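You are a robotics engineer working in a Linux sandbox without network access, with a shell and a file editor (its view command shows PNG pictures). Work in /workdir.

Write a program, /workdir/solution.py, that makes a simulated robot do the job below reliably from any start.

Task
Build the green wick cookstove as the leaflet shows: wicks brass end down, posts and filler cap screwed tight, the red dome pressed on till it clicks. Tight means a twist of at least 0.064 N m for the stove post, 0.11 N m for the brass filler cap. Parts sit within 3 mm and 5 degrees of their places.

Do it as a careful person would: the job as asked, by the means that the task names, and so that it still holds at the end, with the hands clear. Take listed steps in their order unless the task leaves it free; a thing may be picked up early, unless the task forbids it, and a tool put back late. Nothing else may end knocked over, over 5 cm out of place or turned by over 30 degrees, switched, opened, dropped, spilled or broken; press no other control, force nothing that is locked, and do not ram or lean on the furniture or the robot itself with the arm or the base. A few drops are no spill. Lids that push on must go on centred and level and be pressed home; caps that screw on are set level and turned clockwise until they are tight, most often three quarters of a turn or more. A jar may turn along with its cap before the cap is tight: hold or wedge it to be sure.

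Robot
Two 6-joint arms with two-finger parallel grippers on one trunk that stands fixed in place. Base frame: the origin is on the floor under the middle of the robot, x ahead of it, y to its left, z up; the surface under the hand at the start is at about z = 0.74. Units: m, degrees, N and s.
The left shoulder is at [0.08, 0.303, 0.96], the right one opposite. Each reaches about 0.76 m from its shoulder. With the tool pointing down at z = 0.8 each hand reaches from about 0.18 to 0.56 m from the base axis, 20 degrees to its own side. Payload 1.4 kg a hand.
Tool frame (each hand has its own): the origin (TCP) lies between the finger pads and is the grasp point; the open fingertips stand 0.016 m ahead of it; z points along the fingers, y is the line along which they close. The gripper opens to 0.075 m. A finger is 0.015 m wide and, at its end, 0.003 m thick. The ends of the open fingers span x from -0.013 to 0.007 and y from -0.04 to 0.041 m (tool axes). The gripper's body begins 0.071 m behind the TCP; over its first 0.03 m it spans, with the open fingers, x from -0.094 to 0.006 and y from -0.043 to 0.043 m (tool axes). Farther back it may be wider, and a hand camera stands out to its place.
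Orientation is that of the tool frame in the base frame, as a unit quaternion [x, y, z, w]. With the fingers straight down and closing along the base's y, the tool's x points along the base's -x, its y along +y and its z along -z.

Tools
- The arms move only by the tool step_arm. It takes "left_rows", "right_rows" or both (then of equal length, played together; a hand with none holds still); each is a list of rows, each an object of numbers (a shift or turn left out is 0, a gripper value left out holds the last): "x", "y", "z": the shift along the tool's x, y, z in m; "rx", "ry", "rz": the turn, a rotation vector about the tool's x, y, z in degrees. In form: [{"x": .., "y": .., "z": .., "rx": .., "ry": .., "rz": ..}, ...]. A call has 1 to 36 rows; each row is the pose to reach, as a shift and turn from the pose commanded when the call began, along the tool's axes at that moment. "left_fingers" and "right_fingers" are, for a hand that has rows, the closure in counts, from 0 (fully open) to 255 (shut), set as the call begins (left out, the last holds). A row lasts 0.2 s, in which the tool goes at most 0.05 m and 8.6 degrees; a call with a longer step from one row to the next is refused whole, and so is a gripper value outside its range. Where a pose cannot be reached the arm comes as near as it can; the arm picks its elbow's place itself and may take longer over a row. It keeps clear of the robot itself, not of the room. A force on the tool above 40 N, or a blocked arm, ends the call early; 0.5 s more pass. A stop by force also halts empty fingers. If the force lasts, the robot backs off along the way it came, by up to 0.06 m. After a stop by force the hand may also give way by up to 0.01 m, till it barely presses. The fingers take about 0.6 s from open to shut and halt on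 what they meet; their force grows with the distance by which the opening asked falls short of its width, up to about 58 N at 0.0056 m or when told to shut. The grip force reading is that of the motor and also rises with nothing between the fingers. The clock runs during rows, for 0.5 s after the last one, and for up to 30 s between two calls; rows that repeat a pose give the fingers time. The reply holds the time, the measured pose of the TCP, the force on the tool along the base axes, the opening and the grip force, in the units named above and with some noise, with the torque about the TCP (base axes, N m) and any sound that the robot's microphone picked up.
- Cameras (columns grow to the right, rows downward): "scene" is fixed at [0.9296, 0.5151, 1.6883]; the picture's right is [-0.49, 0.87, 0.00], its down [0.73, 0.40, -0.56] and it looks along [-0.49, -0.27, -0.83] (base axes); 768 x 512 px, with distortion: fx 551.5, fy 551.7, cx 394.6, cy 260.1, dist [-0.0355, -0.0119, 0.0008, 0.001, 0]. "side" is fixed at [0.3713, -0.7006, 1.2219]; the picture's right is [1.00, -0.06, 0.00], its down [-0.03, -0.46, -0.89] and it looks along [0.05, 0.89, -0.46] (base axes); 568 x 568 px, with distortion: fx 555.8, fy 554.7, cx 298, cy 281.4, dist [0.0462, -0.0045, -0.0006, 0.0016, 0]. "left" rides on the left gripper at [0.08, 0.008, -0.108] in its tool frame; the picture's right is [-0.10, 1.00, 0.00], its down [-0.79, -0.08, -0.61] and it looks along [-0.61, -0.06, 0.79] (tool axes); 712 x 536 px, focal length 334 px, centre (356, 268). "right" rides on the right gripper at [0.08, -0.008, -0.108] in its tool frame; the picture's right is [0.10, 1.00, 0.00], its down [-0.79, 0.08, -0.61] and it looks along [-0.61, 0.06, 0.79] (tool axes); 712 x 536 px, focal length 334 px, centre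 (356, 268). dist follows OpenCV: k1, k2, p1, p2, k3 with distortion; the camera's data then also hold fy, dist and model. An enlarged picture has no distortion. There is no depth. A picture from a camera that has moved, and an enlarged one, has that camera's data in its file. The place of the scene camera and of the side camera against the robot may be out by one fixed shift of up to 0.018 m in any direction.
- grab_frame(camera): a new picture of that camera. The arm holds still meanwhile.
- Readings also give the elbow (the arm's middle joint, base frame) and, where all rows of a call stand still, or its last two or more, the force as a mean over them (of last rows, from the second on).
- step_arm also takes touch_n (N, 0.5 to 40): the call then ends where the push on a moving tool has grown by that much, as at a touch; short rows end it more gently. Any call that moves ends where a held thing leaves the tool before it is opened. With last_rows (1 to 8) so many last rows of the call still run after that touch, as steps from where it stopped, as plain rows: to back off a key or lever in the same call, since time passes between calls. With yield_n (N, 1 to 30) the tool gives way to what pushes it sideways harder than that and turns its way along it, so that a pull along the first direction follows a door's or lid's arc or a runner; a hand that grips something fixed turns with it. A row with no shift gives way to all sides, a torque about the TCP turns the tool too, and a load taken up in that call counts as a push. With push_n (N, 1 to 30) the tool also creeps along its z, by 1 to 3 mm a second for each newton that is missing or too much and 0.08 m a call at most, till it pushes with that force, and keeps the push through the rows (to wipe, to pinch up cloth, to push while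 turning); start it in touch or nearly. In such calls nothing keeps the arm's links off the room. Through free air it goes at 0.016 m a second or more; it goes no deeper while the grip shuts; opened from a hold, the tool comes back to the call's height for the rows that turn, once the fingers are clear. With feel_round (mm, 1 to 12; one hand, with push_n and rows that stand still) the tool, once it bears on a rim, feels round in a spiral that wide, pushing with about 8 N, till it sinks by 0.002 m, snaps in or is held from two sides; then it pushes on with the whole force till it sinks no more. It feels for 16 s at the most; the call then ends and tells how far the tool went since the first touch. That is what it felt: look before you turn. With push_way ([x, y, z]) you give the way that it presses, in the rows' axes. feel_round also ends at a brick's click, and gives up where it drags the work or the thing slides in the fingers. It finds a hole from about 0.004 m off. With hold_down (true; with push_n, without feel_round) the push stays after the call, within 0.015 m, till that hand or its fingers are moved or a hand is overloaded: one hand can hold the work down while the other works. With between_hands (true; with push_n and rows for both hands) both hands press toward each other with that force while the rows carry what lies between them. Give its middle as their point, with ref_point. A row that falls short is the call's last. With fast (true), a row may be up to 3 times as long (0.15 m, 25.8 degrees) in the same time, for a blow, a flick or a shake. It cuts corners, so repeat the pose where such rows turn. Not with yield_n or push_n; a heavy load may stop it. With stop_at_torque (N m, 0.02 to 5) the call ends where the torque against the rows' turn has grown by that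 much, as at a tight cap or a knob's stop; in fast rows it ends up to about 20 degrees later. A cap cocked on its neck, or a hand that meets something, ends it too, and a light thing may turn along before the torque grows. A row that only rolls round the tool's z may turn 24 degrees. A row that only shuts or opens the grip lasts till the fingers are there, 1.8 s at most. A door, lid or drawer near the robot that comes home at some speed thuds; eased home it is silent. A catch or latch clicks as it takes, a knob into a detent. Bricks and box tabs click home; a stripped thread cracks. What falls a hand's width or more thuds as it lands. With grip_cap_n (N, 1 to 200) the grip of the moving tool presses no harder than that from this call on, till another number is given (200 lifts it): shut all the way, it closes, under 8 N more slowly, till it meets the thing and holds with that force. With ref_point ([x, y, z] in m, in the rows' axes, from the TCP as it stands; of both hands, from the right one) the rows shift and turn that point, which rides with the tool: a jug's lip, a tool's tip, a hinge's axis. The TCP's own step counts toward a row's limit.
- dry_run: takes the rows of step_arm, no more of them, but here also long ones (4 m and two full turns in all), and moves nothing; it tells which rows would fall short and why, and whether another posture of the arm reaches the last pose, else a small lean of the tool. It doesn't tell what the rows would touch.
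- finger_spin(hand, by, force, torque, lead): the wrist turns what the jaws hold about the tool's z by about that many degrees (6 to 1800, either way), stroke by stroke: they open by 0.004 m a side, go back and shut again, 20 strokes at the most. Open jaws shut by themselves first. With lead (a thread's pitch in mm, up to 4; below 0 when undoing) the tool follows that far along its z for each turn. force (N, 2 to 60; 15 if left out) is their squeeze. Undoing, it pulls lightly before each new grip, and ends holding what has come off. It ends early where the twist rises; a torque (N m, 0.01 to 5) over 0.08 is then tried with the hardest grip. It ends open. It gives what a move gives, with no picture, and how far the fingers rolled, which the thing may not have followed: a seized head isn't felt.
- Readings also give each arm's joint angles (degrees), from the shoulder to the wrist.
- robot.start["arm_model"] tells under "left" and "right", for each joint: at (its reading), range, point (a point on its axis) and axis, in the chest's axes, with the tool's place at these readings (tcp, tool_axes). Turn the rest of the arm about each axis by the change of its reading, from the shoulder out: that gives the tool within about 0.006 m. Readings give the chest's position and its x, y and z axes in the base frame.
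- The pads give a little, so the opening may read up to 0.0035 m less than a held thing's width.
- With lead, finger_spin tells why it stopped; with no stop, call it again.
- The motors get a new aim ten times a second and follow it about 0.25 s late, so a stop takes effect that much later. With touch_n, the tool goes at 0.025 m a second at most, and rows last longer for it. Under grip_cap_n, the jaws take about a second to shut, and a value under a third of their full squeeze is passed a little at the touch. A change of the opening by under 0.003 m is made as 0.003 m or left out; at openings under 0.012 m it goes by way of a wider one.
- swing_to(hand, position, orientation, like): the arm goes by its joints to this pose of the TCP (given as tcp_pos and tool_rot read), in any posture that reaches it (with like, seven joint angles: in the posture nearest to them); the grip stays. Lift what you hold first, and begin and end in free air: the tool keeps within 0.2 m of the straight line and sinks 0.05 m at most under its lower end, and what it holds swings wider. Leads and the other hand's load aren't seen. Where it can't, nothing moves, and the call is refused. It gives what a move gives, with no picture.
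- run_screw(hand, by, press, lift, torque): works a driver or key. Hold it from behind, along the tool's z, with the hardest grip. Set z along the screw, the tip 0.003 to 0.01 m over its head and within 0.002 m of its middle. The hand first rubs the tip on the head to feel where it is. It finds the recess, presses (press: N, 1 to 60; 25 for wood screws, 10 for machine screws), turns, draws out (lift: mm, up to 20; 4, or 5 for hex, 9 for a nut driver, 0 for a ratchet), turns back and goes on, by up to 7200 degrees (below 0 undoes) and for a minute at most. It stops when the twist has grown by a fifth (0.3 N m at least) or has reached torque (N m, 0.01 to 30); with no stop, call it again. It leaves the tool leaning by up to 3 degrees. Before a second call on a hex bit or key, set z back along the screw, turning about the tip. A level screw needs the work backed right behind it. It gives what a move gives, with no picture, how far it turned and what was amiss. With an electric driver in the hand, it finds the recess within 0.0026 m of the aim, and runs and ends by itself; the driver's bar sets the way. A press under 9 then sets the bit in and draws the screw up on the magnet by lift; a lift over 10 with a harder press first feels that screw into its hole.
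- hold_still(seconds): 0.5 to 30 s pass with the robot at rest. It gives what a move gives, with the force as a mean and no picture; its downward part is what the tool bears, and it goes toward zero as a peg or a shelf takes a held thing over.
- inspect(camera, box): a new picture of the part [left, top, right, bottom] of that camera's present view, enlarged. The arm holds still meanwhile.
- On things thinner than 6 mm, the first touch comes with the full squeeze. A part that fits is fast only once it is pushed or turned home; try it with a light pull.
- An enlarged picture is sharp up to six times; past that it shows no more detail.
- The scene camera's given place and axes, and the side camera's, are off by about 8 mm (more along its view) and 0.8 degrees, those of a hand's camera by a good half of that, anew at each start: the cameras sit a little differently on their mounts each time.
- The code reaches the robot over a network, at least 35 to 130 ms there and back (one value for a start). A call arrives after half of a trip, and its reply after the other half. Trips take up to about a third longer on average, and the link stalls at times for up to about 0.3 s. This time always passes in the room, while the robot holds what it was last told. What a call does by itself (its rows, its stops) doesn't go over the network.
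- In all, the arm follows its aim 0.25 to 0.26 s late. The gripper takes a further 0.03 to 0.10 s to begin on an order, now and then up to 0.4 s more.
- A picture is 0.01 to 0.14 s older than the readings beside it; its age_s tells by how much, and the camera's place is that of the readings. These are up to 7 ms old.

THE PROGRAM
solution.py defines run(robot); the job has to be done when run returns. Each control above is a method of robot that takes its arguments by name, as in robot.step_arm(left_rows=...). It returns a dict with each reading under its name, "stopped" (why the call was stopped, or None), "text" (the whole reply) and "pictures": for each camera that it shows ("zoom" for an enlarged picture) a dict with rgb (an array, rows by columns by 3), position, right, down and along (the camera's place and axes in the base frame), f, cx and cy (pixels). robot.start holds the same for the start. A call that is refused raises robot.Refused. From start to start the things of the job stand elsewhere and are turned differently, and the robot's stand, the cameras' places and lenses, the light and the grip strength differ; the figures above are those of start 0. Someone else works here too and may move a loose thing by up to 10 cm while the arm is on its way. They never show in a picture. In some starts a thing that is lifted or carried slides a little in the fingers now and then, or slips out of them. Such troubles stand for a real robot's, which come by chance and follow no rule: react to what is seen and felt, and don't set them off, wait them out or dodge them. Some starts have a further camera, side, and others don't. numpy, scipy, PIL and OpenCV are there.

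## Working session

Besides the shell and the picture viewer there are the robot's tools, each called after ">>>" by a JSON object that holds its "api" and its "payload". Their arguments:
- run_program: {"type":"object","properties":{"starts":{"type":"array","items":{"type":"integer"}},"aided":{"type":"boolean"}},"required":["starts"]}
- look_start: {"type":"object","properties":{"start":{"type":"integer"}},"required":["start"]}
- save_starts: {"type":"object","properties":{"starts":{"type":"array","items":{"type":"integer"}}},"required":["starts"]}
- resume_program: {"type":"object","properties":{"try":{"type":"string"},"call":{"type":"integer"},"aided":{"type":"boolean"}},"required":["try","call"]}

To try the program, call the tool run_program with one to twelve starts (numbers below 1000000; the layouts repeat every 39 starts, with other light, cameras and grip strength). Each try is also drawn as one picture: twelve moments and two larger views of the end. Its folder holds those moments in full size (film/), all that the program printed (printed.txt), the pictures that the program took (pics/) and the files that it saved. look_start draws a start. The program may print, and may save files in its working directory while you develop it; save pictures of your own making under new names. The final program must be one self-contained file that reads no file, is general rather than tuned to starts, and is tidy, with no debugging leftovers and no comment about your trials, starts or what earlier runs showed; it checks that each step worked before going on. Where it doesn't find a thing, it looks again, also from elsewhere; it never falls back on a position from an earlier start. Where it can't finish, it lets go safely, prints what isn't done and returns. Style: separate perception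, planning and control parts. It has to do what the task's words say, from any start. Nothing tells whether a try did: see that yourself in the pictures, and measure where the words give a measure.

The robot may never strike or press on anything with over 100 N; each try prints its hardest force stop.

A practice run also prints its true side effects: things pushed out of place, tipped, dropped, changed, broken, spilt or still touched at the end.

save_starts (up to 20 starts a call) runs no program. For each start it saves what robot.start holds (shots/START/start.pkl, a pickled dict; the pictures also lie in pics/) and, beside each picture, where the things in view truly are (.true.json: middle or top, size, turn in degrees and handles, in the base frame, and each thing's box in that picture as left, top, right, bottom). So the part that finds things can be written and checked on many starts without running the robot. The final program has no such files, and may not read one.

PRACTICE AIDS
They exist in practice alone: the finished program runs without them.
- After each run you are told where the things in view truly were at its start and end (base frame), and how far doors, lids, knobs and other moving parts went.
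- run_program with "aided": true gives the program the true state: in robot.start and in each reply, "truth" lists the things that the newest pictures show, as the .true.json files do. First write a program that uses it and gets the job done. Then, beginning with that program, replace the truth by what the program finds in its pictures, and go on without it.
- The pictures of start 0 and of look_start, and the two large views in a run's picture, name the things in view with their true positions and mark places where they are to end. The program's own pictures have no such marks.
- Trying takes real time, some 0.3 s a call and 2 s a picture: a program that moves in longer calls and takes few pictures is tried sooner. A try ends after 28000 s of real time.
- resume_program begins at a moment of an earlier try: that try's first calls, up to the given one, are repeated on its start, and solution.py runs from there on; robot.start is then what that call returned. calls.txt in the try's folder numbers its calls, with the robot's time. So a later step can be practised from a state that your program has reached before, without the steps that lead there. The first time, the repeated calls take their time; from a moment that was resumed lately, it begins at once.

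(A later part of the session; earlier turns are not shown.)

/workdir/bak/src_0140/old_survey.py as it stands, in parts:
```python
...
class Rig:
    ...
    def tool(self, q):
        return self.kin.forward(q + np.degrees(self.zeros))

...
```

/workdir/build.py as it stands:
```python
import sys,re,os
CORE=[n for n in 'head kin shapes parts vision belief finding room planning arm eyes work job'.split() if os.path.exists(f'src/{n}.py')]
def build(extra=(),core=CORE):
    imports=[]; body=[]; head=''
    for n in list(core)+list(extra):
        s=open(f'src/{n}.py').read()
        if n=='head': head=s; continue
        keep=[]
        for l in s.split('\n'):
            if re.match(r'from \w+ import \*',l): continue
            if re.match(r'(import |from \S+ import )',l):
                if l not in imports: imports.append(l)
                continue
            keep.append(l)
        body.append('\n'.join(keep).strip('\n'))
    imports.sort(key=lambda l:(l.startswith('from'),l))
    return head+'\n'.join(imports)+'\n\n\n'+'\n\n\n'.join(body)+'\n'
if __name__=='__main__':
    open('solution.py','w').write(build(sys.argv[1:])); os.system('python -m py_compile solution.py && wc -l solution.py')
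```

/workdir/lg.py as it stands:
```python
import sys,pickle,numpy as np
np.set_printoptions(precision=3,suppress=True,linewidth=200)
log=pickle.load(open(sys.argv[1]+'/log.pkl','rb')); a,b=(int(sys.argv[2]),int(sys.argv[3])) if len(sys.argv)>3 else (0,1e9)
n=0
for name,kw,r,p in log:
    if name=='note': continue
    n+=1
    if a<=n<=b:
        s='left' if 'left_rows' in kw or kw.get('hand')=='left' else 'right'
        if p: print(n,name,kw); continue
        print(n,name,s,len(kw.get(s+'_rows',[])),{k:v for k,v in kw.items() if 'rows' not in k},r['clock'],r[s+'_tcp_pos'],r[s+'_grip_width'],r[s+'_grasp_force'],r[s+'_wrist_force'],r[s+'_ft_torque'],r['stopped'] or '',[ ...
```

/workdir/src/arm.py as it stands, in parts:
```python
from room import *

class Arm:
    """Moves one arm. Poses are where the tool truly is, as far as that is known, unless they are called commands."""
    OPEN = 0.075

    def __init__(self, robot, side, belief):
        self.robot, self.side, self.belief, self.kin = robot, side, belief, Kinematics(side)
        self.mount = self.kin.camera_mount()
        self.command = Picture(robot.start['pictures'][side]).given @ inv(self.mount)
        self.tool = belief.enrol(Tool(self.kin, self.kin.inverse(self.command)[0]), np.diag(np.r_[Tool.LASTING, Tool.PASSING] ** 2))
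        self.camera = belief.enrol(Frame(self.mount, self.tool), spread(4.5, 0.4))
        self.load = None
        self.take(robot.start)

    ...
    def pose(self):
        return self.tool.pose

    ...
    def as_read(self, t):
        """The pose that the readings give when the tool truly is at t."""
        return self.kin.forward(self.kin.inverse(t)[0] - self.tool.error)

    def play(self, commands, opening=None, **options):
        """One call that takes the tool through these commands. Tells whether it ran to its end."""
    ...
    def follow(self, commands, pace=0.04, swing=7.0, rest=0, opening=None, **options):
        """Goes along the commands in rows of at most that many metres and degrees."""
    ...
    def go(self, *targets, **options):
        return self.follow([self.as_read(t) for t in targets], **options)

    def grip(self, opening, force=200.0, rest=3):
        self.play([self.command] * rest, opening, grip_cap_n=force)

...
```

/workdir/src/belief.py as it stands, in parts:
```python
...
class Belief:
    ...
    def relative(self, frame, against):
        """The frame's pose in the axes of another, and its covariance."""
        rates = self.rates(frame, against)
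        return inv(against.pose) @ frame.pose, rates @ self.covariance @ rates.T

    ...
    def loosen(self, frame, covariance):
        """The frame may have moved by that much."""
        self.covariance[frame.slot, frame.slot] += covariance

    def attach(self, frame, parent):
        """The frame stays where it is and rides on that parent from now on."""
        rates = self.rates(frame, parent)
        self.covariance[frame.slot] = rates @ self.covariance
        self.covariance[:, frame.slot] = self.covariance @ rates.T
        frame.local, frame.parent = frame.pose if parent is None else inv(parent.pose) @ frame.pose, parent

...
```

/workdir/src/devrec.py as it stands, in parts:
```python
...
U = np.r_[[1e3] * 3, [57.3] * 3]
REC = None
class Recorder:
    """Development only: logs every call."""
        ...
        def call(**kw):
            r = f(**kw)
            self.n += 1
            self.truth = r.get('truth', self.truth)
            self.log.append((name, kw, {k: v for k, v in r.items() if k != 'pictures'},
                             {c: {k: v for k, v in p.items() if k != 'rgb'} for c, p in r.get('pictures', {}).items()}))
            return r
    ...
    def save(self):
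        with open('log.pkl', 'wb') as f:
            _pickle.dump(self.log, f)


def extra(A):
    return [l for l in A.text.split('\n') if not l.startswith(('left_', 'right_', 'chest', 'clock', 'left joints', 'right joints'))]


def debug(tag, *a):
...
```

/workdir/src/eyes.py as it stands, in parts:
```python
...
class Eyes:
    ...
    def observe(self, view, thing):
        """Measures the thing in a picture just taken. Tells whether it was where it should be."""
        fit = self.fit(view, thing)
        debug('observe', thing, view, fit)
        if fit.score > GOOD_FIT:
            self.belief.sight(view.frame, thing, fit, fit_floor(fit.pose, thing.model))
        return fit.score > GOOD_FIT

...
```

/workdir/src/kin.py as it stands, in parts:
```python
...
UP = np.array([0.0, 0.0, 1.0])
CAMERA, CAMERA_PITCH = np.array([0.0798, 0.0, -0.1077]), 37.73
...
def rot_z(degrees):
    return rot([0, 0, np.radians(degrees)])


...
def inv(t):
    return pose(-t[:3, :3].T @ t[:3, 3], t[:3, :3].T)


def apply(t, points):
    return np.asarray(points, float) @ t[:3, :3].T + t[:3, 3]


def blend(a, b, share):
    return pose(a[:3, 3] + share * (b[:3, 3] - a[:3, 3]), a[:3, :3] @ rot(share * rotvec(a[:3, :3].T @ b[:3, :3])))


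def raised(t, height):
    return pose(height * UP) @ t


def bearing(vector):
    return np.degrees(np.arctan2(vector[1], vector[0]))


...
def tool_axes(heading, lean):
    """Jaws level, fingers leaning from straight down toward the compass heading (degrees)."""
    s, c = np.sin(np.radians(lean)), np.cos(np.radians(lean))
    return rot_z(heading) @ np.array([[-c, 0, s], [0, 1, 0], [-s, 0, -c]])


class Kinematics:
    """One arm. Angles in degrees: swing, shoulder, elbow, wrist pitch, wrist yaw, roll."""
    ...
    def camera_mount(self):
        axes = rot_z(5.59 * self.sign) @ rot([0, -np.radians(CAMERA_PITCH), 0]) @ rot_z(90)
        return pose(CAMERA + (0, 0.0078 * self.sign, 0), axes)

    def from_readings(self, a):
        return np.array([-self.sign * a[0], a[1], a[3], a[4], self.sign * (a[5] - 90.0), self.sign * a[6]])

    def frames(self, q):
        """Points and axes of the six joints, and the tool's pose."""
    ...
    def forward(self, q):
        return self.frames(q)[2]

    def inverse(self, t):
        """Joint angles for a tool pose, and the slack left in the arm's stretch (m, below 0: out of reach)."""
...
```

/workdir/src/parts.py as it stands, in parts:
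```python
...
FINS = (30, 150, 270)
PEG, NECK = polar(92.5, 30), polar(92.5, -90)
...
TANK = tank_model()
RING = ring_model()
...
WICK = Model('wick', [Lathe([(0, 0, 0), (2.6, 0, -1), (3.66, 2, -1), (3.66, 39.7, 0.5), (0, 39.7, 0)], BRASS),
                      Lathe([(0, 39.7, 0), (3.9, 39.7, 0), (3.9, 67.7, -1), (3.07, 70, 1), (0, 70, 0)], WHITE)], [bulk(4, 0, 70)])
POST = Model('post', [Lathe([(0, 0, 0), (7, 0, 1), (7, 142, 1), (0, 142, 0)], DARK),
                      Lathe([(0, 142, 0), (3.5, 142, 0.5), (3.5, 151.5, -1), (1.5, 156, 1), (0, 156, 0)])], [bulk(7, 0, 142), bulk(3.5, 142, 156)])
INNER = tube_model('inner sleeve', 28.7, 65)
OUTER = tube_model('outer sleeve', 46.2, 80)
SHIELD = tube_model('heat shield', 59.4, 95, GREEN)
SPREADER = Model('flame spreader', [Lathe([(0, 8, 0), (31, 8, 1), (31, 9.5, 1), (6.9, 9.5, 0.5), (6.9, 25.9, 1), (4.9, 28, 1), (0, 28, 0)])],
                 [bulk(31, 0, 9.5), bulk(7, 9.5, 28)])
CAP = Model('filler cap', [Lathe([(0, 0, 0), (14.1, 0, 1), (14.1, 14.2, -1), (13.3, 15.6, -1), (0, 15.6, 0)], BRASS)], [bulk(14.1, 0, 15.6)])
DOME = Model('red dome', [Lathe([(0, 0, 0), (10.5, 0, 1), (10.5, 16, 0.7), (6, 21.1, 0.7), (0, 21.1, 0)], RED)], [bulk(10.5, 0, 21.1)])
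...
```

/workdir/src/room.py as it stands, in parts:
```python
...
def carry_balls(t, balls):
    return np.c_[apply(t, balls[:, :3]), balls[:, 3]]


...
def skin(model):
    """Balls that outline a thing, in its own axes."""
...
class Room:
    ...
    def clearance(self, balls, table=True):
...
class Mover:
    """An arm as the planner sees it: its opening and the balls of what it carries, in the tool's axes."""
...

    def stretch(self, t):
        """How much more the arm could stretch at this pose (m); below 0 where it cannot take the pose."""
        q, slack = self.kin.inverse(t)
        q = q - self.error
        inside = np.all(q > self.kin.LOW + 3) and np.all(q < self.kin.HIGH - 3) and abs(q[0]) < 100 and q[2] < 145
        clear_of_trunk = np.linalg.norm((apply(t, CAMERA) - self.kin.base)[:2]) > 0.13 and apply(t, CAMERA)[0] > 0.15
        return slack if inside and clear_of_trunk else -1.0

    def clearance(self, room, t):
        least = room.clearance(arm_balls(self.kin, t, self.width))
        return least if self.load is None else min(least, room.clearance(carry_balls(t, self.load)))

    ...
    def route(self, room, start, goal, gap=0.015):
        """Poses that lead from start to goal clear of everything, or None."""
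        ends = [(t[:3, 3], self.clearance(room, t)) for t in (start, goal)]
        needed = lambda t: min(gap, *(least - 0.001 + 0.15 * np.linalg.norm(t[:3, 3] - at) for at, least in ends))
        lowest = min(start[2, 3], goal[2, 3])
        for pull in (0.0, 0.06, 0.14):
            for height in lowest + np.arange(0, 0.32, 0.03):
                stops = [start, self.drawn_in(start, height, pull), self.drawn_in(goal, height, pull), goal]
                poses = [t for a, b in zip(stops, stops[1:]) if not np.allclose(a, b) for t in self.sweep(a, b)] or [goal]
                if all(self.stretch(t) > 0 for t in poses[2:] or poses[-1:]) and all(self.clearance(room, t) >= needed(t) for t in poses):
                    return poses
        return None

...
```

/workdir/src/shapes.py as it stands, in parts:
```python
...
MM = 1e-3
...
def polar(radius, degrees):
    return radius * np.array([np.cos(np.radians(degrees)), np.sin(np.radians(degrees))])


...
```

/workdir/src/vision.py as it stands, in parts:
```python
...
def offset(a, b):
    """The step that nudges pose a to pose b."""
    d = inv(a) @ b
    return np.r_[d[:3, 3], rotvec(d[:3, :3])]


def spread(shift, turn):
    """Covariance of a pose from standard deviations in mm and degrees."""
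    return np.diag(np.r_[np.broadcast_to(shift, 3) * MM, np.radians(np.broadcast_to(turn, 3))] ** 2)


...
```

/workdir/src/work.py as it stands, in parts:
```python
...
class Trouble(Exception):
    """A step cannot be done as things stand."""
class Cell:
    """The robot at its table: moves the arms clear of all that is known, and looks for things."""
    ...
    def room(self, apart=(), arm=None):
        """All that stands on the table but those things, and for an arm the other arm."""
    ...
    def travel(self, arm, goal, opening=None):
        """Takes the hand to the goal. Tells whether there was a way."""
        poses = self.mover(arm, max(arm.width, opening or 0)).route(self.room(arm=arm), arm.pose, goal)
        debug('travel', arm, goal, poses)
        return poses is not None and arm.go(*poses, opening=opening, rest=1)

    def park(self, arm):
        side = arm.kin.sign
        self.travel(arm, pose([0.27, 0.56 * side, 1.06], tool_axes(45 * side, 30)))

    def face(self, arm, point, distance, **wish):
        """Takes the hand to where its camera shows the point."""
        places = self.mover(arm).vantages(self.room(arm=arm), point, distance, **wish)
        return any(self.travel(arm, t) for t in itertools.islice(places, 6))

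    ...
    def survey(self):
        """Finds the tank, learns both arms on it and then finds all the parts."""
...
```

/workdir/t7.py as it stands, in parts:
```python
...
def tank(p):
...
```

>>> {"api": "run_program", "payload": {"starts": [0], "aided": true}}

```text
start 0: the program ran to its end; ended at 32 s after 50 calls; force stops 0; side effects: none; picture: runs/010_start0/film.png
truly, at the start (base frame, m): green stove tank middle [0.509, 0.112, 0.792], turned -79.0 degrees; stove wick middle [0.33, 0.43, 0.783], turned -95.0 degrees; stove wick middle [0.327, 0.395, 0.783], turned -95.0 degrees; stove wick middle [0.324, 0.359, 0.783], turned -95.0 degrees; stove wick middle [0.32, 0.323, 0.783], turned -95.0 degrees; stove wick middle [0.37, 0.427, 0.783], turned -95.0 degrees; stove wick middle [0.367, 0.391, 0.783], turned -95.0 degrees; stove wick middle [0.364, 0.355, 0.783], turned -95.0 degrees; stove wick middle [0.36, 0.319, 0.783], turned -95.0 degrees; inner burner sleeve middle [0.35, 0.645, 0.772], turned -65.0 degrees; outer burner sleeve middle [0.496, 0.637, 0.78], turned 54.0 degrees; green heat shield middle [0.583, 0.427, 0.787], turned -147.0 degrees; flame spreader middle [0.315, 0.193, 0.754], turned -15.0 degrees; black pot ring middle [0.633, -0.182, 0.752], turned -89.0 degrees; stove post middle [0.316, -0.103, 0.826], turned -85.0 degrees; stove post middle [0.32, -0.147, 0.826], turned -85.0 degrees
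truly, at the end (base frame, m): green stove tank middle [0.509, 0.112, 0.792], turned -79.0 degrees; stove wick middle [0.33, 0.43, 0.783], turned -95.0 degrees; stove wick middle [0.327, 0.395, 0.783], turned -95.0 degrees; stove wick middle [0.324, 0.359, 0.783], turned -95.0 degrees; stove wick middle [0.32, 0.323, 0.783], turned -95.0 degrees; stove wick middle [0.37, 0.427, 0.783], turned -95.0 degrees; stove wick middle [0.367, 0.391, 0.783], turned -95.0 degrees; stove wick middle [0.364, 0.355, 0.783], turned -95.0 degrees; stove wick middle [0.36, 0.319, 0.783], turned -95.0 degrees; inner burner sleeve middle [0.35, 0.645, 0.772], turned -65.0 degrees; outer burner sleeve middle [0.496, 0.637, 0.78], turned 54.0 degrees; green heat shield middle [0.583, 0.427, 0.787], turned -147.0 degrees; flame spreader middle [0.315, 0.193, 0.754], turned -15.0 degrees; black pot ring middle [0.633, -0.182, 0.752], turned -89.0 degrees; stove post middle [0.316, -0.103, 0.826], turned -85.0 degrees; stove post middle [0.32, -0.147, 0.826], turned -85.0 degrees
0.7  0.5]
0 [ 0.08 -0.09 -0.27 -0.01 -0.37 -0.36] [-0.08  0.09  0.27  0.01  0.37  0.36] [ 0.08  0.1  -0.22  0.24 -0.06 -0.02] [ 0.  -0.4  0.8]
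-1 [-0.08 -0.25  0.43 -0.36 -0.2  -0.27] [ 0.03  0.19 -0.51  0.21 -0.    0.02] [0. 0. 0. 0. 0. 0.] [-3.   1.4 -0.6]
-2 [-0.14 -0.18 -0.   -0.13 -0.09 -0.44] [ 0.04  0.06 -0.16 -0.17 -0.31 -0.06] [ 0.03  0.03 -0.09  0.12  0.04  0.04] [-0.7 -0.1 -0.9]
-3 [-0.1  -0.15 -0.12 -0.1  -0.09 -0.15] [-0.05 -0.03 -0.12 -0.35 -0.51 -0.6 ] [0. 0. 0. 0. 0. 0.] [-0.4 -0.6 -0.4]
-4 [ 0.1  -0.13 -0.12 -0.03 -0.38 -0.41] [-0.3  -0.11 -0.2  -0.57 -0.42 -0.59] [ 0.01 -0.06  0.11 -0.08  0.02 -0.07] [ 0.1  0.2 -0.4]
-5 [ 0.01 -0.16  0.08 -0.26 -0.19  0.04] [-0.26 -0.14 -0.48 -0.49 -0.81 -1.29] [0. 0. 0. 0. 0. 0.] [ 2.6 -0.9  1.2]
-6 [-0.01 -0.13  0.07 -0.09 -0.19 -0.19] [-0.29 -0.23 -0.55 -0.81 -1.01 -1.31] [ 0.07  0.11 -0.24  0.21  0.03 -0.02] [ 1.5 -0.2  0.8]
-7 [ 0.05 -0.15 -0.08 -0.1  -0.41 -0.3 ] [-0.4  -0.27 -0.48 -0.95 -0.99 -1.45] [0. 0. 0. 0. 0. 0.] [ 0.6 -1.3  0.9]
-8 [ 0.05 -0.02 -0.34  0.12 -0.32 -0.34] [-0.45 -0.46 -0.3  -1.32 -1.28 -1.66] [-0.    0.03 -0.15  0.19  0.02  0.05] [ 1.6 -0.7 -0.6]
-6 [ 0.05  0.01 -0.4   0.4  -0.    0.12] [-0.35 -0.37 -0.08 -1.3  -1.2  -1.62] [ 0.06 -0.06  0.03  0.07  0.   -0.04] [-1.8  0.5 -0.4]
-4 [-0.02 -0.03  0.09  0.15  0.36  0.45] [-0.18 -0.21 -0.41 -0.75 -1.16 -1.45] [ 0.04 -0.   -0.06  0.13 -0.06 -0.06] [-1.2 -0.4 -0.4]
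-2 [ 0.02  0.12 -0.13  0.4   0.29  0.22] [-0.12 -0.24 -0.03 -0.7  -0.69 -0.72] [ 0.04  0.17 -0.4   0.3  -0.01 -0.05] [ 1.1 -0.2  1.1]
0 [-0.01  0.1  -0.08  0.44  0.44  0.24] [ 0.01 -0.1   0.08 -0.44 -0.44 -0.24] [ 0.02 -0.16  0.18 -0.07 -0.06 -0.03] [-0.9  0.8 -0.3]
2 [ 0.02 -0.05  0.18  0.22  0.44  0.33] [ 0.08  0.17 -0.02  0.08 -0.04  0.17] [ 0.05 -0.05  0.06 -0.04 -0.07 -0.05] [0.  0.7 0.6]
4 [0.07 0.03 0.11 0.01 0.4  0.4 ] [0.13 0.21 0.21 0.59 0.4  0.6 ] [-0.01  0.05 -0.07  0.11  0.05  0.02] [ 0.7 -0.7  0.3]
6 [ 0.12  0.19 -0.37  0.32  0.16  0.25] [0.18 0.17 0.85 0.58 1.04 1.25] [ 0.06  0.    0.03  0.06 -0.05 -0.13] [-1.   0.8 -0.9]
6.3 [ 0.05  0.22 -0.31  0.33  0.28  0.38] [0.26 0.16 0.82 0.62 0.98 1.19] [0. 0. 0. 0. 0. 0.] [-1.6 -0.8 -0.6]
6.6 [ 0.05  0.2  -0.32  0.24  0.3   0.39] [0.28 0.2  0.85 0.75 1.02 1.26] [0. 0. 0. 0. 0. 0.] [ 0.1 -0.4  0.5]
6.9 [ 0.08  0.07 -0.13  0.08  0.1   0.34] [0.27 0.35 0.69 0.96 1.28 1.39] [0. 0. 0. 0. 0. 0.] [-1.4  0.7 -0.1]
7.2 [ 0.1   0.08 -0.08  0.1   0.16  0.4 ] [0.26 0.35 0.66 0.98 1.28 1.4 ] [0. 0. 0. 0. 0. 0.] [-1.7  0.3 -0.6]
```

```bash
cd /workdir; python - <<'EOF'
import sys; sys.path.insert(0,'src')
import pickle
from vision import *
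np.set_printoptions(precision=2,suppress=True,linewidth=200)
log=pickle.load(open('runs/010_start0/log.pkl','rb'))
K=Kinematics('left'); rec=log[-1][2]; i=-1
q0=rec[0][1]-np.array([.05,.06,.08,.15,.2,.25]); print(q0)
steps=[l for l in log if l[0]!='note'][2:]
for name,kw,r,p in steps:
    if name=='step_arm':
        i+=1; k,q=rec[i][:2]; c=K.forward(q); qr=K.from_readings(r['left_joint angles'])
        print('%4.1f'%k,'cmd-read q',q-qr,'tcp-cmd',(np.array(r['left_tcp_pos'])-c[:3,3])*1e3,'fk-cmd',(K.forward(qr)[:3,3]-c[:3,3])*1e3,r['clock'])
    else:
        d=p['zoom']; u,_,v=np.linalg.svd(np.array([d['right'],d['down'],d['along']]).T); t=pose(d['position'],u@v)@inv(K.camera_mount())
        print('      pic                                           ',(t[:3,3]-c[:3,3])*1e3,np.degrees(offset(K.forward(qr),t)[3:]))
print(d)
EOF
```

```text
[-18.72  26.79  79.88  45.33  -0.6   -1.13]
 1.0 cmd-read q [ 0.13  0.05  0.26 -0.42  0.3   0.32] tcp-cmd [-1.04 -1.46  1.31] fk-cmd [-1.09 -1.43  1.37] 7.6
 2.0 cmd-read q [ 0.08  0.11 -0.16 -0.07  0.4   0.07] tcp-cmd [-1.37 -1.32  0.02] fk-cmd [-1.46 -1.38 -0.1 ] 8.3
      pic                                            [-1.34 -1.58 -0.13] [-0.05 -0.05  0.01]
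 3.0 cmd-read q [ 0.13  0.07  0.02 -0.22  0.3   0.32] tcp-cmd [-1.   -1.18  0.62] fk-cmd [-1.28 -1.36  0.42] 9.2
 4.0 cmd-read q [ 0.08  0.13  0.2  -0.17 -0.    0.17] tcp-cmd [-0.13 -1.15  1.61] fk-cmd [ 0.04 -0.58  1.95] 9.9
      pic                                            [ 0.07 -1.44  1.6 ] [ 0.05 -0.03 -0.  ]
 5.0 cmd-read q [ 0.03  0.19 -0.22  0.08  0.3   0.42] tcp-cmd [-1.05 -0.81  0.4 ] fk-cmd [-0.8  -0.59  0.36] 10.8
 6.0 cmd-read q [-0.02  0.15 -0.04 -0.07  0.2   0.37] tcp-cmd [-0.57  0.03  0.88] fk-cmd [-0.44 -0.02  0.88] 11.7
      pic                                            [-0.65 -0.13  0.48] [0.02 0.03 0.  ]
 5.0 cmd-read q [ 0.03  0.09  0.18 -0.22 -0.    0.02] tcp-cmd [-0.65 -0.31  0.9 ] fk-cmd [-0.15 -0.21  1.47] 12.5
 4.0 cmd-read q [-0.12  0.03 -0.1  -0.17  0.2  -0.03] tcp-cmd [-1.13  0.65 -0.49] fk-cmd [-0.95  0.67 -0.5 ] 13.3
      pic                                            [-0.86  0.21 -0.54] [-0.   -0.01 -0.02]
 3.0 cmd-read q [-0.07 -0.03 -0.18 -0.02 -0.   -0.08] tcp-cmd [-0.9   0.62 -0.98] fk-cmd [-0.66  0.73 -1.23] 14.1
 2.0 cmd-read q [-0.02 -0.09  0.04 -0.27 -0.2  -0.43] tcp-cmd [-0.77  0.48 -0.98] fk-cmd [-0.77  0.67 -0.77] 14.9
      pic                                            [-0.79  0.15 -1.06] [-0.02 -0.08  0.06]
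 1.0 cmd-read q [ 0.03 -0.15 -0.04 -0.22 -0.2  -0.28] tcp-cmd [-0.84  0.64 -1.29] fk-cmd [-1.    0.44 -1.63] 15.7
 0.0 cmd-read q [-0.02 -0.11 -0.22 -0.17 -0.3  -0.33] tcp-cmd [-1.   1.  -2.1] fk-cmd [-1.32  1.24 -2.28] 16.5
      pic                                            [-1.1   0.57 -2.24] [-0.03 -0.12  0.05]
-1.0 cmd-read q [-0.07 -0.27  0.5  -0.42 -0.2  -0.28] tcp-cmd [ 0.64  0.86 -0.02] fk-cmd [0.67 0.74 0.23] 17.3
-2.0 cmd-read q [-0.22 -0.23  0.12 -0.27 -0.1  -0.43] tcp-cmd [-0.21  1.52 -1.45] fk-cmd [-0.02  1.83 -1.43] 18.1
      pic                                            [-0.22  1.16 -1.56] [ 0.05 -0.06  0.06]
-3.0 cmd-read q [-0.07 -0.19 -0.06 -0.12 -0.1  -0.18] tcp-cmd [-0.56  1.19 -1.98] fk-cmd [-0.49  0.9  -1.95] 18.9
-4.0 cmd-read q [ 0.08 -0.15 -0.04 -0.07 -0.4  -0.33] tcp-cmd [-0.7   0.45 -1.82] fk-cmd [-0.36  0.37 -1.48] 19.7
      pic                                            [-0.63  0.19 -1.76] [ 0.03  0.03 -0.06]
-5.0 cmd-read q [ 0.03 -0.11 -0.12 -0.12 -0.2   0.02] tcp-cmd [-0.54  0.71 -1.17] fk-cmd [-0.82  0.63 -1.69] 20.6
-6.0 cmd-read q [-0.12 -0.17  0.2  -0.27 -0.2  -0.13] tcp-cmd [ 0.43  1.08 -0.53] fk-cmd [ 0.24  1.44 -0.53] 21.3
      pic                                            [ 0.07  0.47 -0.78] [ 0.07 -0.08  0.04]
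-7.0 cmd-read q [ 0.03 -0.13 -0.18 -0.02 -0.4  -0.28] tcp-cmd [-0.5   0.74 -1.79] fk-cmd [-0.56  0.91 -2.08] 22.2
-8.0 cmd-read q [-0.02 -0.09 -0.26  0.03 -0.3  -0.33] tcp-cmd [-0.93  0.6  -1.65] fk-cmd [-0.66  1.03 -2.16] 22.9
      pic                                            [-0.81  0.56 -2.03] [ 0.01 -0.07  0.05]
-6.0 cmd-read q [-0.02  0.03 -0.4   0.33 -0.    0.17] tcp-cmd [-0.37  0.38 -1.53] fk-cmd [-0.22  0.36 -1.59] 23.8
      pic                                            [-0.17 -0.29 -1.72] [ 0.03 -0.04  0.01]
-4.0 cmd-read q [-0.02 -0.05  0.16  0.03  0.4   0.47] tcp-cmd [ 0.6  -0.55  0.68] fk-cmd [ 0.55 -0.89  0.63] 24.6
      pic                                            [ 0.76 -0.78  0.47] [-0.05 -0.06 -0.02]
-2.0 cmd-read q [-0.02  0.07  0.02  0.23  0.3   0.27] tcp-cmd [ 1.29 -0.98  1.35] fk-cmd [ 0.82 -0.83  1.02] 25.5
      pic                                            [ 0.74 -1.15  0.76] [ 0.01 -0.06 -0.01]
 0.0 cmd-read q [-0.02  0.19 -0.02  0.33  0.5   0.27] tcp-cmd [ 0.6 -1.3  1.2] fk-cmd [ 0.87 -1.46  1.84] 26.3
      pic                                            [ 1.04 -1.43  0.89] [-0.05  0.05 -0.02]
 2.0 cmd-read q [-0.02  0.01  0.24  0.13  0.5   0.37] tcp-cmd [ 1.23 -1.42  1.02] fk-cmd [ 1.17 -1.48  1.64] 27.1
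      pic                                            [ 1.21 -1.67  0.93] [-0.04  0.03 -0.  ]
 4.0 cmd-read q [-0.02  0.03  0.1  -0.07  0.4   0.47] tcp-cmd [-0.03 -1.45  0.71] fk-cmd [-0.05 -0.68  0.74] 28.0
      pic                                            [ 0.08 -1.52  0.85] [ 0.04 -0.09  0.01]
 6.0 cmd-read q [ 0.08  0.15 -0.34  0.23  0.2   0.37] tcp-cmd [-0.87 -0.57 -0.52] fk-cmd [-0.77 -0.76 -0.44] 28.8
      pic                                            [-0.63 -1.09 -0.27] [-0.02 -0.09 -0.08]
 6.3 cmd-read q [ 0.1   0.17 -0.21  0.28  0.26  0.34] tcp-cmd [-0.26 -0.88  0.3 ] fk-cmd [-0.17 -1.29  0.44] 29.7
 6.6 cmd-read q [ 0.01  0.19 -0.39  0.32  0.32  0.42] tcp-cmd [-0.65 -0.8   0.02] fk-cmd [-0.55 -0.57 -0.35] 30.5
 6.9 cmd-read q [ 0.13  0.11 -0.27  0.17  0.08  0.29] tcp-cmd [-0.45 -0.52 -0.15] fk-cmd [-0.76 -0.83 -0.47] 31.2
 7.2 cmd-read q [ 0.14  0.13 -0.24  0.21  0.14  0.37] tcp-cmd [-0.24 -0.94  0.27] fk-cmd [-0.55 -1.15 -0.14] 32.0
{'position': array([0.38, 0.2 , 1.  ]), 'right': array([0.39, 0.92, 0.05]), 'down': array([ 0.39, -0.21,  0.9 ]), 'along': array([ 0.83, -0.33, -0.44]), 'f': 2377.3, 'cx': 398.7, 'cy': 485.2, 'age_s': 0.044}
```

```bash
cd /workdir; head -12 runs/008_start0/calls.txt; tail -3 runs/008_start0/calls.txt
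cat > src/planning.py <<'EOF'
from room import *


class Grip:
    """How a part is taken (mm, N). Each spot is a point of the part that comes to lie at the pad's point, and the fingers'
    heading there. The part stands in its place once it has sunk by depth, and looks the same after any of the turns."""

    def __init__(self, spots, thickness, opening, force, depth, pad=(0, 0, 0), turns=range(0, 360, 10)):
        self.spots, self.force, self.turns, self.pad = spots, force, turns, np.array(pad) * MM
        self.thickness, self.opening, self.depth = thickness * MM, opening * MM, depth * MM

    def holds(self, lean):
        """The tool's poses in the part's axes."""
        return [pose(np.array(point) * MM - axes @ self.pad, axes) for *point, heading in self.spots for axes in [tool_axes(heading, lean)]]


TIP = (1.5, 0, 10)
GRIPS = {DOME: Grip([(0, 0, 11.5, 0)], 21, 34, 58, 8, TIP),
         CAP: Grip([(0, 0, 11.5, 0)], 28.2, 40, 25, 11, TIP),
         WICK: Grip([(0, 0, 58, 0)], 7.8, 20, 15, 40, (0, 0, 6)),
         INNER: Grip([(0, 0, 57, 0)], 57.4, 70, 20, 35, (0, 0, 6)),
         SPREADER: Grip([(0, 0, 20.5, 0)], 13.8, 28, 25, 8, TIP),
         OUTER: Grip([(0, side * 46, 70, 0) for side in (1, -1)], 1.5, 16, 40, 35, (0, 0, 6)),
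         POST: Grip([(0, 0, 120, 0)], 14, 28, 25, 10.5),
         SHIELD: Grip([(0, side * 59.2, 85, 0) for side in (1, -1)], 1.5, 16, 40, 85, (0, 0, 6)),
         RING: Grip([(*polar(54, FINS[0]), 15, FINS[0] + way) for way in (0, 180)], 4.6, 22, 58, 14, TIP, (0, 120, 240))}


def turned(t, degrees):
    """The pose turned about its own upright axis."""
    return t @ pose(axes=rot_z(degrees))


class Reach:
    """Judges where one arm can hold things, among what stands in the room. Costs are infinite for what cannot be done."""
    BEST_LEAN = 17

    def __init__(self, kin, error, room):
        self.kin, self.error, self.room = kin, error, room

    def strain(self, t, rise):
        """The cost of the arm's posture at t and that much above it."""
        mover = Mover(self.kin, self.error, 0)
        slack = min(mover.stretch(t), mover.stretch(raised(t, rise)))
        if slack < 0.003:
            return np.inf
        q = self.kin.inverse(t)[0]
        return (0.012 / slack) ** 2 / 4 + (q[5] / 55) ** 2 + (q[4] / 40) ** 2

    def crowding(self, t, rise, opening):
        """The cost of what stands near the hand at t and on its way up from there."""
        mover = Mover(self.kin, self.error, opening)
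        if mover.clearance(self.room, t) < 0.5 * MM:
            return np.inf
        least = min(mover.clearance(self.room, raised(t, h)) for h in np.arange(0.005, rise + 0.02, 0.02))
        return np.inf if least < 1.5 * MM else (4 * MM / least) ** 2

    def best(self, poses, rise, opening):
        """The least cost among the poses, and that pose."""
        best = np.inf, None
        for strain, t in sorted(((self.strain(t, rise), t) for t in poses), key=lambda option: option[0]):
            if strain >= best[0]:
                break
            best = min(best, (strain + self.crowding(t, rise, opening), t), key=lambda option: option[0])
        return best

    def at(self, part, hold, grip, rise):
        """The least cost of having that hold on a part at that pose, and the tool's pose."""
        return self.best([turned(part, turn) @ hold for turn in grip.turns], rise, grip.opening)

    def carry(self, grip, stations):
        """The cheapest hold that serves at all stations (a part's pose and the rise from it): the cost and the tool's poses."""
        best = np.inf, None
        for lean in sorted(range(0, 56, 4), key=lambda lean: abs(lean - self.BEST_LEAN)):
            for hold in grip.holds(lean):
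                cost, poses = ((lean - self.BEST_LEAN) / 18) ** 2, []
                for part, rise in stations:
                    more, t = self.at(part, hold, grip, rise) if cost < best[0] else (np.inf, None)
                    cost, poses = cost + more, poses + [t]
                best = min(best, (cost, poses), key=lambda option: option[0])
        return best

    def stroke(self, part, hold, opening, most=120):
        """The widest turn about a standing part's axis that the hold allows: the turns at its start and at its clockwise end."""
        turns = np.arange(-180, 180, 5) + 5 * round(bearing(inv(part)[:3, :3] @ (part[:3, 3] - self.kin.base)) / 5 - bearing(-hold[:3, 1] @ rot_z(90).T) / 5)
        free = [self.strain(t, 0.005) < 5 and self.crowding(t, 0, opening) < 2 for turn in turns for t in [turned(part, turn) @ hold]]
        runs = [list(run) for ok, run in itertools.groupby(range(len(turns)), free.__getitem__) if ok]
        run = turns[max(runs, key=len)] if runs else turns[36:37]
        spare = max(0, run[-1] - run[0] - most) / 2
        return run[-1] - spare, run[0] + spare
EOF
python - <<'EOF'
s=open('/workdir/src/room.py').read()
s=s.replace('''    def stretch(self, t):
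        """How much more the arm could stretch at this pose (m); below 0 where it cannot take the pose."""
        q, slack = self.kin.inverse(t)
        q = q - self.error
        inside = np.all(q > self.kin.LOW + 3) and np.all(q < self.kin.HIGH - 3) and abs(q[0]) < 100 and q[2] < 145
        clear_of_trunk = np.linalg.norm((apply(t, CAMERA) - self.kin.base)[:2]) > 0.13 and apply(t, CAMERA)[0] > 0.15
''','''    def stretch(self, t, margin=3.0):
        """How much more the arm could stretch at this pose (m); below 0 where it cannot take the pose."""
        q, slack = self.kin.inverse(t)
        q, camera = q - self.error, apply(t, CAMERA)
        inside = np.all(q > self.kin.LOW + margin) and np.all(q < self.kin.HIGH - margin) and abs(q[0]) < 100 and q[2] < 150
        clear_of_trunk = np.linalg.norm((camera - self.kin.base)[:2]) > 0.1 + margin / 100 and camera[0] > 0.09 + margin / 50
''')
s=s.replace("if all(self.stretch(t) > 0 for t in poses[2:] or poses[-1:]) and","if all(self.stretch(t, 0) > 0 for t in poses) and")
open('/workdir/src/room.py','w').write(s)
s=open('/workdir/src/arm.py').read()
s=s.replace("from room import *","from planning import *")
s=s.replace("    OPEN = 0.075\n","    OPEN = 0.075\n    STIFFNESS = np.array([300.0, 240.0, 200.0, 35.0, 14.0, 9.0])\n")
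s=s.replace('''    def grip(self,''','''    def shift(self, a, b):
        """The command that moves the joints as they differ between poses a and b."""
        q = [self.kin.inverse(t)[0] for t in (self.command, a, b)]
        return self.kin.forward(q[0] + q[2] - q[1])

    def settle(self, target, point=(0, 0, 0), within=0.5 * MM, tries=8):
        """Works the tool against the joints' friction till that point of it is where the target has it."""
        for _ in range(tries):
            miss = apply(target, point) - apply(self.pose, point)
            if np.hypot(*miss[:2]) < within and abs(miss[2]) < 2 * within:
                return True
            self.play([blend(self.command, self.shift(self.pose, target), 0.8)])
        return False

    def loaded(self, t, point, force):
        """The command under which the tool, held at t, puts that force on a point in the base frame."""
        q = self.kin.inverse(t)[0]
        points, axes, _ = self.kin.frames(q)
        return self.kin.forward(q - self.tool.error + np.degrees(np.cross(axes, point - points) @ force / self.STIFFNESS))

    def grip(self,''')
open('/workdir/src/arm.py','w').write(s)
s=open('/workdir/src/devrec.py').read()
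s+='''

def checkpoint(name, state):
    """Development only: saves the program's state, to resume from this call."""
    class P(_pickle.Pickler):
        def persistent_id(self, o):
            if o is REC: return 'robot'
            if isinstance(o, Model): return 'model:' + o.name
            if isinstance(o, Grip): return 'grip:' + next(m.name for m, g in GRIPS.items() if g is o)
            if isinstance(o, type) and globals().get(o.__name__) is o and o.__module__ == Cell.__module__: return 'class:' + o.__name__
    with open('ck_%d.pkl' % REC.n, 'wb') as f: P(f).dump((REC.n, state))
    print('CHECKPOINT', name, REC.n)


def restore(path):
    models = {m.name: m for m in globals().values() if isinstance(m, Model)}
    class Un(_pickle.Unpickler):
        def persistent_load(self, k):
            return REC if k == 'robot' else models[k[6:]] if k[:6] == 'model:' else GRIPS[models[k[5:]]] if k[:5] == 'grip:' else globals()[k[6:]]
    n, state = Un(open(path, 'rb')).load()
    if REC: REC.n = n
    return state
'''
s=s.replace("not l.startswith(('left_', 'right_', 'chest', 'clock', 'left joints', 'right joints'))","not l.startswith(('left_', 'right_', 'chest', 'clock', 'left joints', 'right joints'))")
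open('/workdir/src/devrec.py','w').write(s)
EOF
cat > src/fitter.py <<'EOF'
from work import *

HELD = spread(1.2, [1.5, 1.5, 0.1])


class Fitter:
    """Picks parts up and brings them to their seats."""

    def __init__(self, cell):
        self.cell, self.eyes, self.belief = cell, cell.eyes, cell.belief
        self.tank = cell.named[TANK]

    def reach(self, arm, apart):
        return Reach(arm.kin, arm.tool.lasting, self.cell.room(apart))

    def look(self, arm, things, points=None):
        view = self.eyes.view(arm, points)
        return [self.eyes.observe(view, thing) for thing in things]

    def pick(self, part, seat):
        grip = GRIPS[part.model]
        rise = 0.03 + (0.027 if part.parent else 0)
        stations = [(part.pose, rise), (self.tank.pose @ seat, grip.depth + 0.02)]
        (cost, poses), arm = min(((self.reach(arm, [part]).carry(grip, stations), arm) for arm in self.cell.arms), key=lambda o: o[0][0])
        debug('plan', part.model.name, arm.side, round(cost, 2), [(round(np.degrees(np.arccos(-t[2, 2]))), round(bearing(t[:3, 1]) - 90)) for t in poses])
        hold = inv(part.pose) @ poses[0]
        partner = self.cell.partner(arm)
        if partner.watching is None or arm.watching:
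            self.cell.park(partner)
        arm.watching = None
        above = part.model.height - hold[2, 3] + 0.016
        things = [part] if part.parent is None else [part.parent, part]
        if not self.cell.travel(arm, raised(part.pose @ hold, above + 0.03), opening=max(grip.opening, 0.05)):
            raise Trouble('no way')
        self.look(arm, things, carry_balls(things[0].pose, skin(things[0].model))[:, :3])
        arm.go(raised(part.pose @ hold, above + 0.003), pace=0.02)
        self.look(arm, [part], carry_balls(part.pose, skin(part.model))[:, :3])
        target = pose(part.pose[:3, 3], rot_z(bearing(part.pose[:3, 0]))) @ hold
        arm.go(raised(target, above), opening=grip.opening, rest=2)
        arm.go(target, pace=0.008)
        arm.settle(target, within=0.7 * MM)
        debug('arm', 'at grip', arm, target)
        arm.grip(0, grip.force, 6)
        debug('arm', 'gripped', arm, target)
        self.belief.attach(part, arm.tool)
        self.belief.loosen(part, HELD)
        arm.load = part
        arm.follow([arm.shift(arm.pose, raised(arm.pose, rise))], pace=0.008)
        self.look(arm, [part], carry_balls(part.pose, skin(part.model))[:, :3])
        debug('held', offset(inv(hold), part.local) * U)
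        return arm

    def over(self, arm, seat, turn, height):
        """The tool's pose that has its load that high over the seat."""
        return raised(turned(self.tank.pose @ seat, turn) @ inv(arm.load.local), height)

    def line_up(self, arm, seat, marks=()):
        part, partner = arm.load, self.cell.partner(arm)
        grip = GRIPS[part.model]
        place = self.tank.pose @ seat
        cost, t = self.reach(arm, [part]).at(place, inv(part.local), grip, grip.depth + 0.02)
        turn = bearing((inv(place) @ t @ part.local)[:3, 0])
        if not self.cell.travel(arm, self.over(arm, seat, turn, grip.depth + 0.02)):
            raise Trouble('no way')
        mouth = place[:3, 3] + grip.depth * UP
        if partner.watching is None or np.linalg.norm(partner.watching - mouth) > 0.08:
            partner.watching = mouth if self.cell.face(partner, mouth + 0.02 * UP, 0.32, lean=35) else None
        things = [self.tank, *marks, part]
        outline = lambda thing: carry_balls(thing.pose, skin(thing.model))[:, :3]
        for eye in (arm, partner):
            self.look(eye, things, np.r_[outline(part), outline(self.tank)])
        debug('doubt', np.sqrt(np.diag(self.belief.relative(part, self.tank)[1])) * U)
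        target = self.over(arm, seat, turn, grip.depth + 0.004)
        arm.go(target, pace=0.006)
        arm.settle(target, part.local[:3, 3])
        for eye in (arm, partner):
            self.look(eye, things, np.r_[outline(part), mouth + 0.03 * np.r_[np.eye(3), -np.eye(3)]])
        debug('doubt', np.sqrt(np.diag(self.belief.relative(part, self.tank)[1])) * U)
        arm.settle(self.over(arm, seat, turn, grip.depth + 0.003), part.local[:3, 3])
        return turn

    def miss(self, part, seat):
        return offset(turned(self.tank.pose @ seat, bearing((inv(self.tank.pose @ seat) @ part.pose)[:3, 0])), part.pose)

    def let_go(self, arm, seat):
        part = arm.load
        grip = GRIPS[part.model]
        arm.follow([arm.as_read(arm.pose)])
        self.belief.attach(part, self.tank)
        arm.load = None
        arm.grip(grip.opening, rest=3)
        self.belief.loosen(part, spread([1, 1, 3], [1.5, 1.5, 0.1]))
        arm.go(raised(arm.pose, part.model.height - (inv(part.pose) @ arm.pose)[2, 3] + 0.03), pace=0.012)
        for eye in (arm, self.cell.partner(arm)):
            self.look(eye, [self.tank, part], np.r_[carry_balls(part.pose, skin(part.model))[:, :3], part.pose[:3, 3] + 0.04 * np.r_[np.eye(3), -np.eye(3)]])
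        debug('seated', part.model.name, self.miss(part, seat) * U)
EOF
sed -i "s/eyes work job/eyes work fitter job/" build.py
sed -i "s/        self.load = None/        self.load = self.watching = None/" src/arm.py
cat > src/exp6.py <<'EOF'
def seat_at(at, z):
    return pose(np.r_[at, z] * MM)


def rel(F, arm, seat, tag):
    print(tag, 'miss', np.r_[(arm.load.pose[:3, 3] - (F.tank.pose @ seat)[:3, 3]), F.miss(arm.load, seat)[3:5]] * U[:5], 'F', arm.force, 'T', arm.torque,
          'lead', arm.kin.inverse(arm.command)[0] - arm.tool.q, 'w%.1f' % (arm.width * 1e3), arm.stopped or '', extra(arm) or '')


def run(robot):
    robot = Recorder(robot)
    try:
        cell = Cell(robot)
        cell.survey()
        F = Fitter(cell)
        checkpoint('survey', F)
        seat = seat_at(PEG, 56.3)
        arm = F.pick(cell.named[DOME], seat)
        turn = F.line_up(arm, seat)
        checkpoint('dome lined up', (F, arm, turn))
        rel(F, arm, seat, 'start')
        for h in (8, 5, 2, 0):
            arm.go(F.over(arm, seat, turn, h * MM), pace=0.003); rel(F, arm, seat, h)
        t = F.over(arm, seat, turn, 0)
        for f in (5, 10, 15, 20, 25, 30):
            arm.follow([arm.loaded(t, arm.load.pose[:3, 3], -f * UP)], pace=0.004, rest=2); rel(F, arm, seat, 'f%d' % f)
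            if extra(arm): break
        F.look(cell.partner(arm), [F.tank, arm.load], t[:3, 3] + 0.04 * np.r_[np.eye(3), -np.eye(3)])
        F.let_go(arm, seat)
        checkpoint('dome', F)
    except Exception:
        _tb.print_exc(file=__import__('sys').stdout)
    finally:
        robot.save()
EOF
python build.py devrec exp6
```

```text
1 1.8 s step_arm
2 1.9 s grab_frame
3 3.5 s step_arm
4 3.5 s grab_frame
5 6.3 s step_arm
6 8.3 s step_arm
7 8.4 s grab_frame
8 10.0 s step_arm
9 10.0 s grab_frame
10 12.4 s step_arm
11 12.5 s grab_frame
12 22.0 s step_arm
42 85.2 s inspect
43 89.3 s step_arm
44 89.4 s inspect
1558 solution.py
```

>>> {"api": "run_program", "payload": {"starts": [0], "aided": true}}

```text
start 0: the program ran to its end; ended at 80 s after 38 calls; force stops 0; side effects: ks gauge is still touched; picture: runs/011_start0/film.png
truly, at the start (base frame, m): green stove tank middle [0.509, 0.112, 0.792], turned -79.0 degrees; stove wick middle [0.33, 0.43, 0.783], turned -95.0 degrees; stove wick middle [0.327, 0.395, 0.783], turned -95.0 degrees; stove wick middle [0.324, 0.359, 0.783], turned -95.0 degrees; stove wick middle [0.32, 0.323, 0.783], turned -95.0 degrees; stove wick middle [0.37, 0.427, 0.783], turned -95.0 degrees; stove wick middle [0.367, 0.391, 0.783], turned -95.0 degrees; stove wick middle [0.364, 0.355, 0.783], turned -95.0 degrees; stove wick middle [0.36, 0.319, 0.783], turned -95.0 degrees; inner burner sleeve middle [0.35, 0.645, 0.772], turned -65.0 degrees; outer burner sleeve middle [0.496, 0.637, 0.78], turned 54.0 degrees; green heat shield middle [0.583, 0.427, 0.787], turned -147.0 degrees; flame spreader middle [0.315, 0.193, 0.754], turned -15.0 degrees; black pot ring middle [0.633, -0.182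, 0.752], turned -89.0 degrees; stove post middle [0.316, -0.103, 0.826], turned -85.0 degrees; stove post middle [0.32, -0.147, 0.826], turned -85.0 degrees
truly, at the end (base frame, m): green stove tank middle [0.509, 0.112, 0.792], turned -79.0 degrees; stove wick middle [0.33, 0.43, 0.783], turned -95.0 degrees; stove wick middle [0.327, 0.395, 0.783], turned -95.0 degrees; stove wick middle [0.324, 0.359, 0.783], turned -95.0 degrees; stove wick middle [0.32, 0.323, 0.783], turned -95.0 degrees; stove wick middle [0.37, 0.427, 0.783], turned -95.0 degrees; stove wick middle [0.367, 0.391, 0.783], turned -95.0 degrees; stove wick middle [0.364, 0.355, 0.783], turned -95.0 degrees; stove wick middle [0.36, 0.319, 0.783], turned -95.0 degrees; inner burner sleeve middle [0.35, 0.645, 0.772], turned -65.0 degrees; outer burner sleeve middle [0.496, 0.637, 0.78], turned 54.0 degrees; green heat shield middle [0.583, 0.427, 0.787], turned -147.0 degrees; flame spreader middle [0.315, 0.193, 0.754], turned -15.0 degrees; black pot ring middle [0.633, -0.182, 0.752], turned -89.0 degrees; stove post middle [0.316, -0.103, 0.826], turned -85.0 degrees; stove post middle [0.32, -0.147, 0.826], turned -85.0 degrees
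s tank f334 score 0.76 n509 [-0.78  0.1   0.05  0.03 -0.1   0.15]
[19 10] obs tank f334 score 0.77 n544 [ 0.86 -0.95 -1.22 -0.03 -0.06 -0.22]
[22 11] fingers 0.85 [  3.74  -3.96 132.41]
[22 11] obs tank f334 score 0.83 n567 [-9.16 -0.54  5.88  1.26  0.85 -0.62]
[24 11] obs tank f334 score 0.86 n556 [-0.66 -0.02  0.51  0.06  0.11  0.01]
[26 11] obs tank f334 score 0.82 n515 [-1.35 -1.51 -0.88 -0.05  0.    0.13]
[28 11] obs tank f334 score 0.82 n558 [-0.14  0.84  1.19  0.31 -0.11 -0.03]
[28 13] search heat shield 0.57 0.81 (591 424) | 0.53 0.86 (590 423) | 0.31 0.32 (516 275) | 0.30 0.16 (507 420) | 0.27 0.12 (538 427)
[28 15] search pot ring 0.71 0.88 (633 -191) | 0.45 0.89 (632 -188) | 0.28 0.81 (632 -188) | 0.17 0.86 (625 -178)
[28 19] search wick block 0.46 0.81 (350 373) | 0.30 0.33 (334 -149) | 0.22 0.55 (346 338) | 0.22 0.22 (302 -132) | 0.22 0.25 (333 -145)
[28 23] search post block 0.44 0.71 (323 -162) | 0.43 0.70 (323 -161) | 0.41 0.82 (323 -151) | 0.19 0.27 (367 -151) | 0.19 0.29 (369 -189)
[28 24] search outer sleeve 0.57 0.80 (508 636) | 0.37 0.26 (465 610) | 0.32 0.69 (505 633) | 0.29 0.54 (526 424) | 0.25 0.25 (527 -426)
[28 26] search inner sleeve 0.73 0.71 (359 644) | 0.43 0.31 (507 -112) | 0.43 0.71 (359 644) | 0.42 0.33 (314 -73) | 0.42 0.12 (502 654)
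[28 27] search flame spreader 0.71 0.85 (318 189) | 0.50 0.79 (317 190) | 0.33 0.00 (600 -24) | 0.32 0.00 (592 -6) | 0.31 0.00 (634 38)
[28 28] search red dome 0.72 0.77 (308 36) | 0.71 0.82 (307 33) | 0.16 0.24 (543 366) | 0.15 0.28 (522 -64) | 0.15 0.25 (898 601)
[28 29] search filler cap 0.66 0.85 (314 102) | 0.64 0.80 (313 99) | 0.22 0.00 (620 28) | 0.21 0.00 (564 -18)
CHECKPOINT survey 28
[28 30] plan red dome left 1.15 [(28, -50), (28, -49)]
[31 30] obs red dome f1657 score 0.77 n258 [ 1.22 -1.83 -1.1  -0.15  0.09  0.  ]
[33 30] obs red dome f1672 score 0.75 n288 [-0.57 -0.9  -0.34 -0.    0.12 -0.03]
[35 30] at grip w34.0 F [ 0.  -0.1  0.8] T [0.   0.03 0.01] [-0.59  0.23  0.67 -0.05  0.22 -0.03]  
[36 30] gripped w19.6 F [-0.4  1.  -0.2] T [ 0.    0.03 -0.01] [-0.6  -0.28 -0.04 -0.04  0.35 -0.07]  
[38 30] obs red dome f1672 score 0.79 n201 [-0.47 -0.53  0.45 -0.01 -0.04 -0.  ]
[38 30] held [ 0.28 -0.26  0.48 -0.02 -0.36  0.07]
[38 30] NO ROUTE left [0.31 0.03 0.79] [0.57 0.04 0.85]
Traceback (most recent call last):
  File "solution.py", line 1543, in run
    turn = F.line_up(arm, seat)
  File "solution.py", line 1407, in line_up
    raise Trouble('no way')
<run_path>.Trouble: no way
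```

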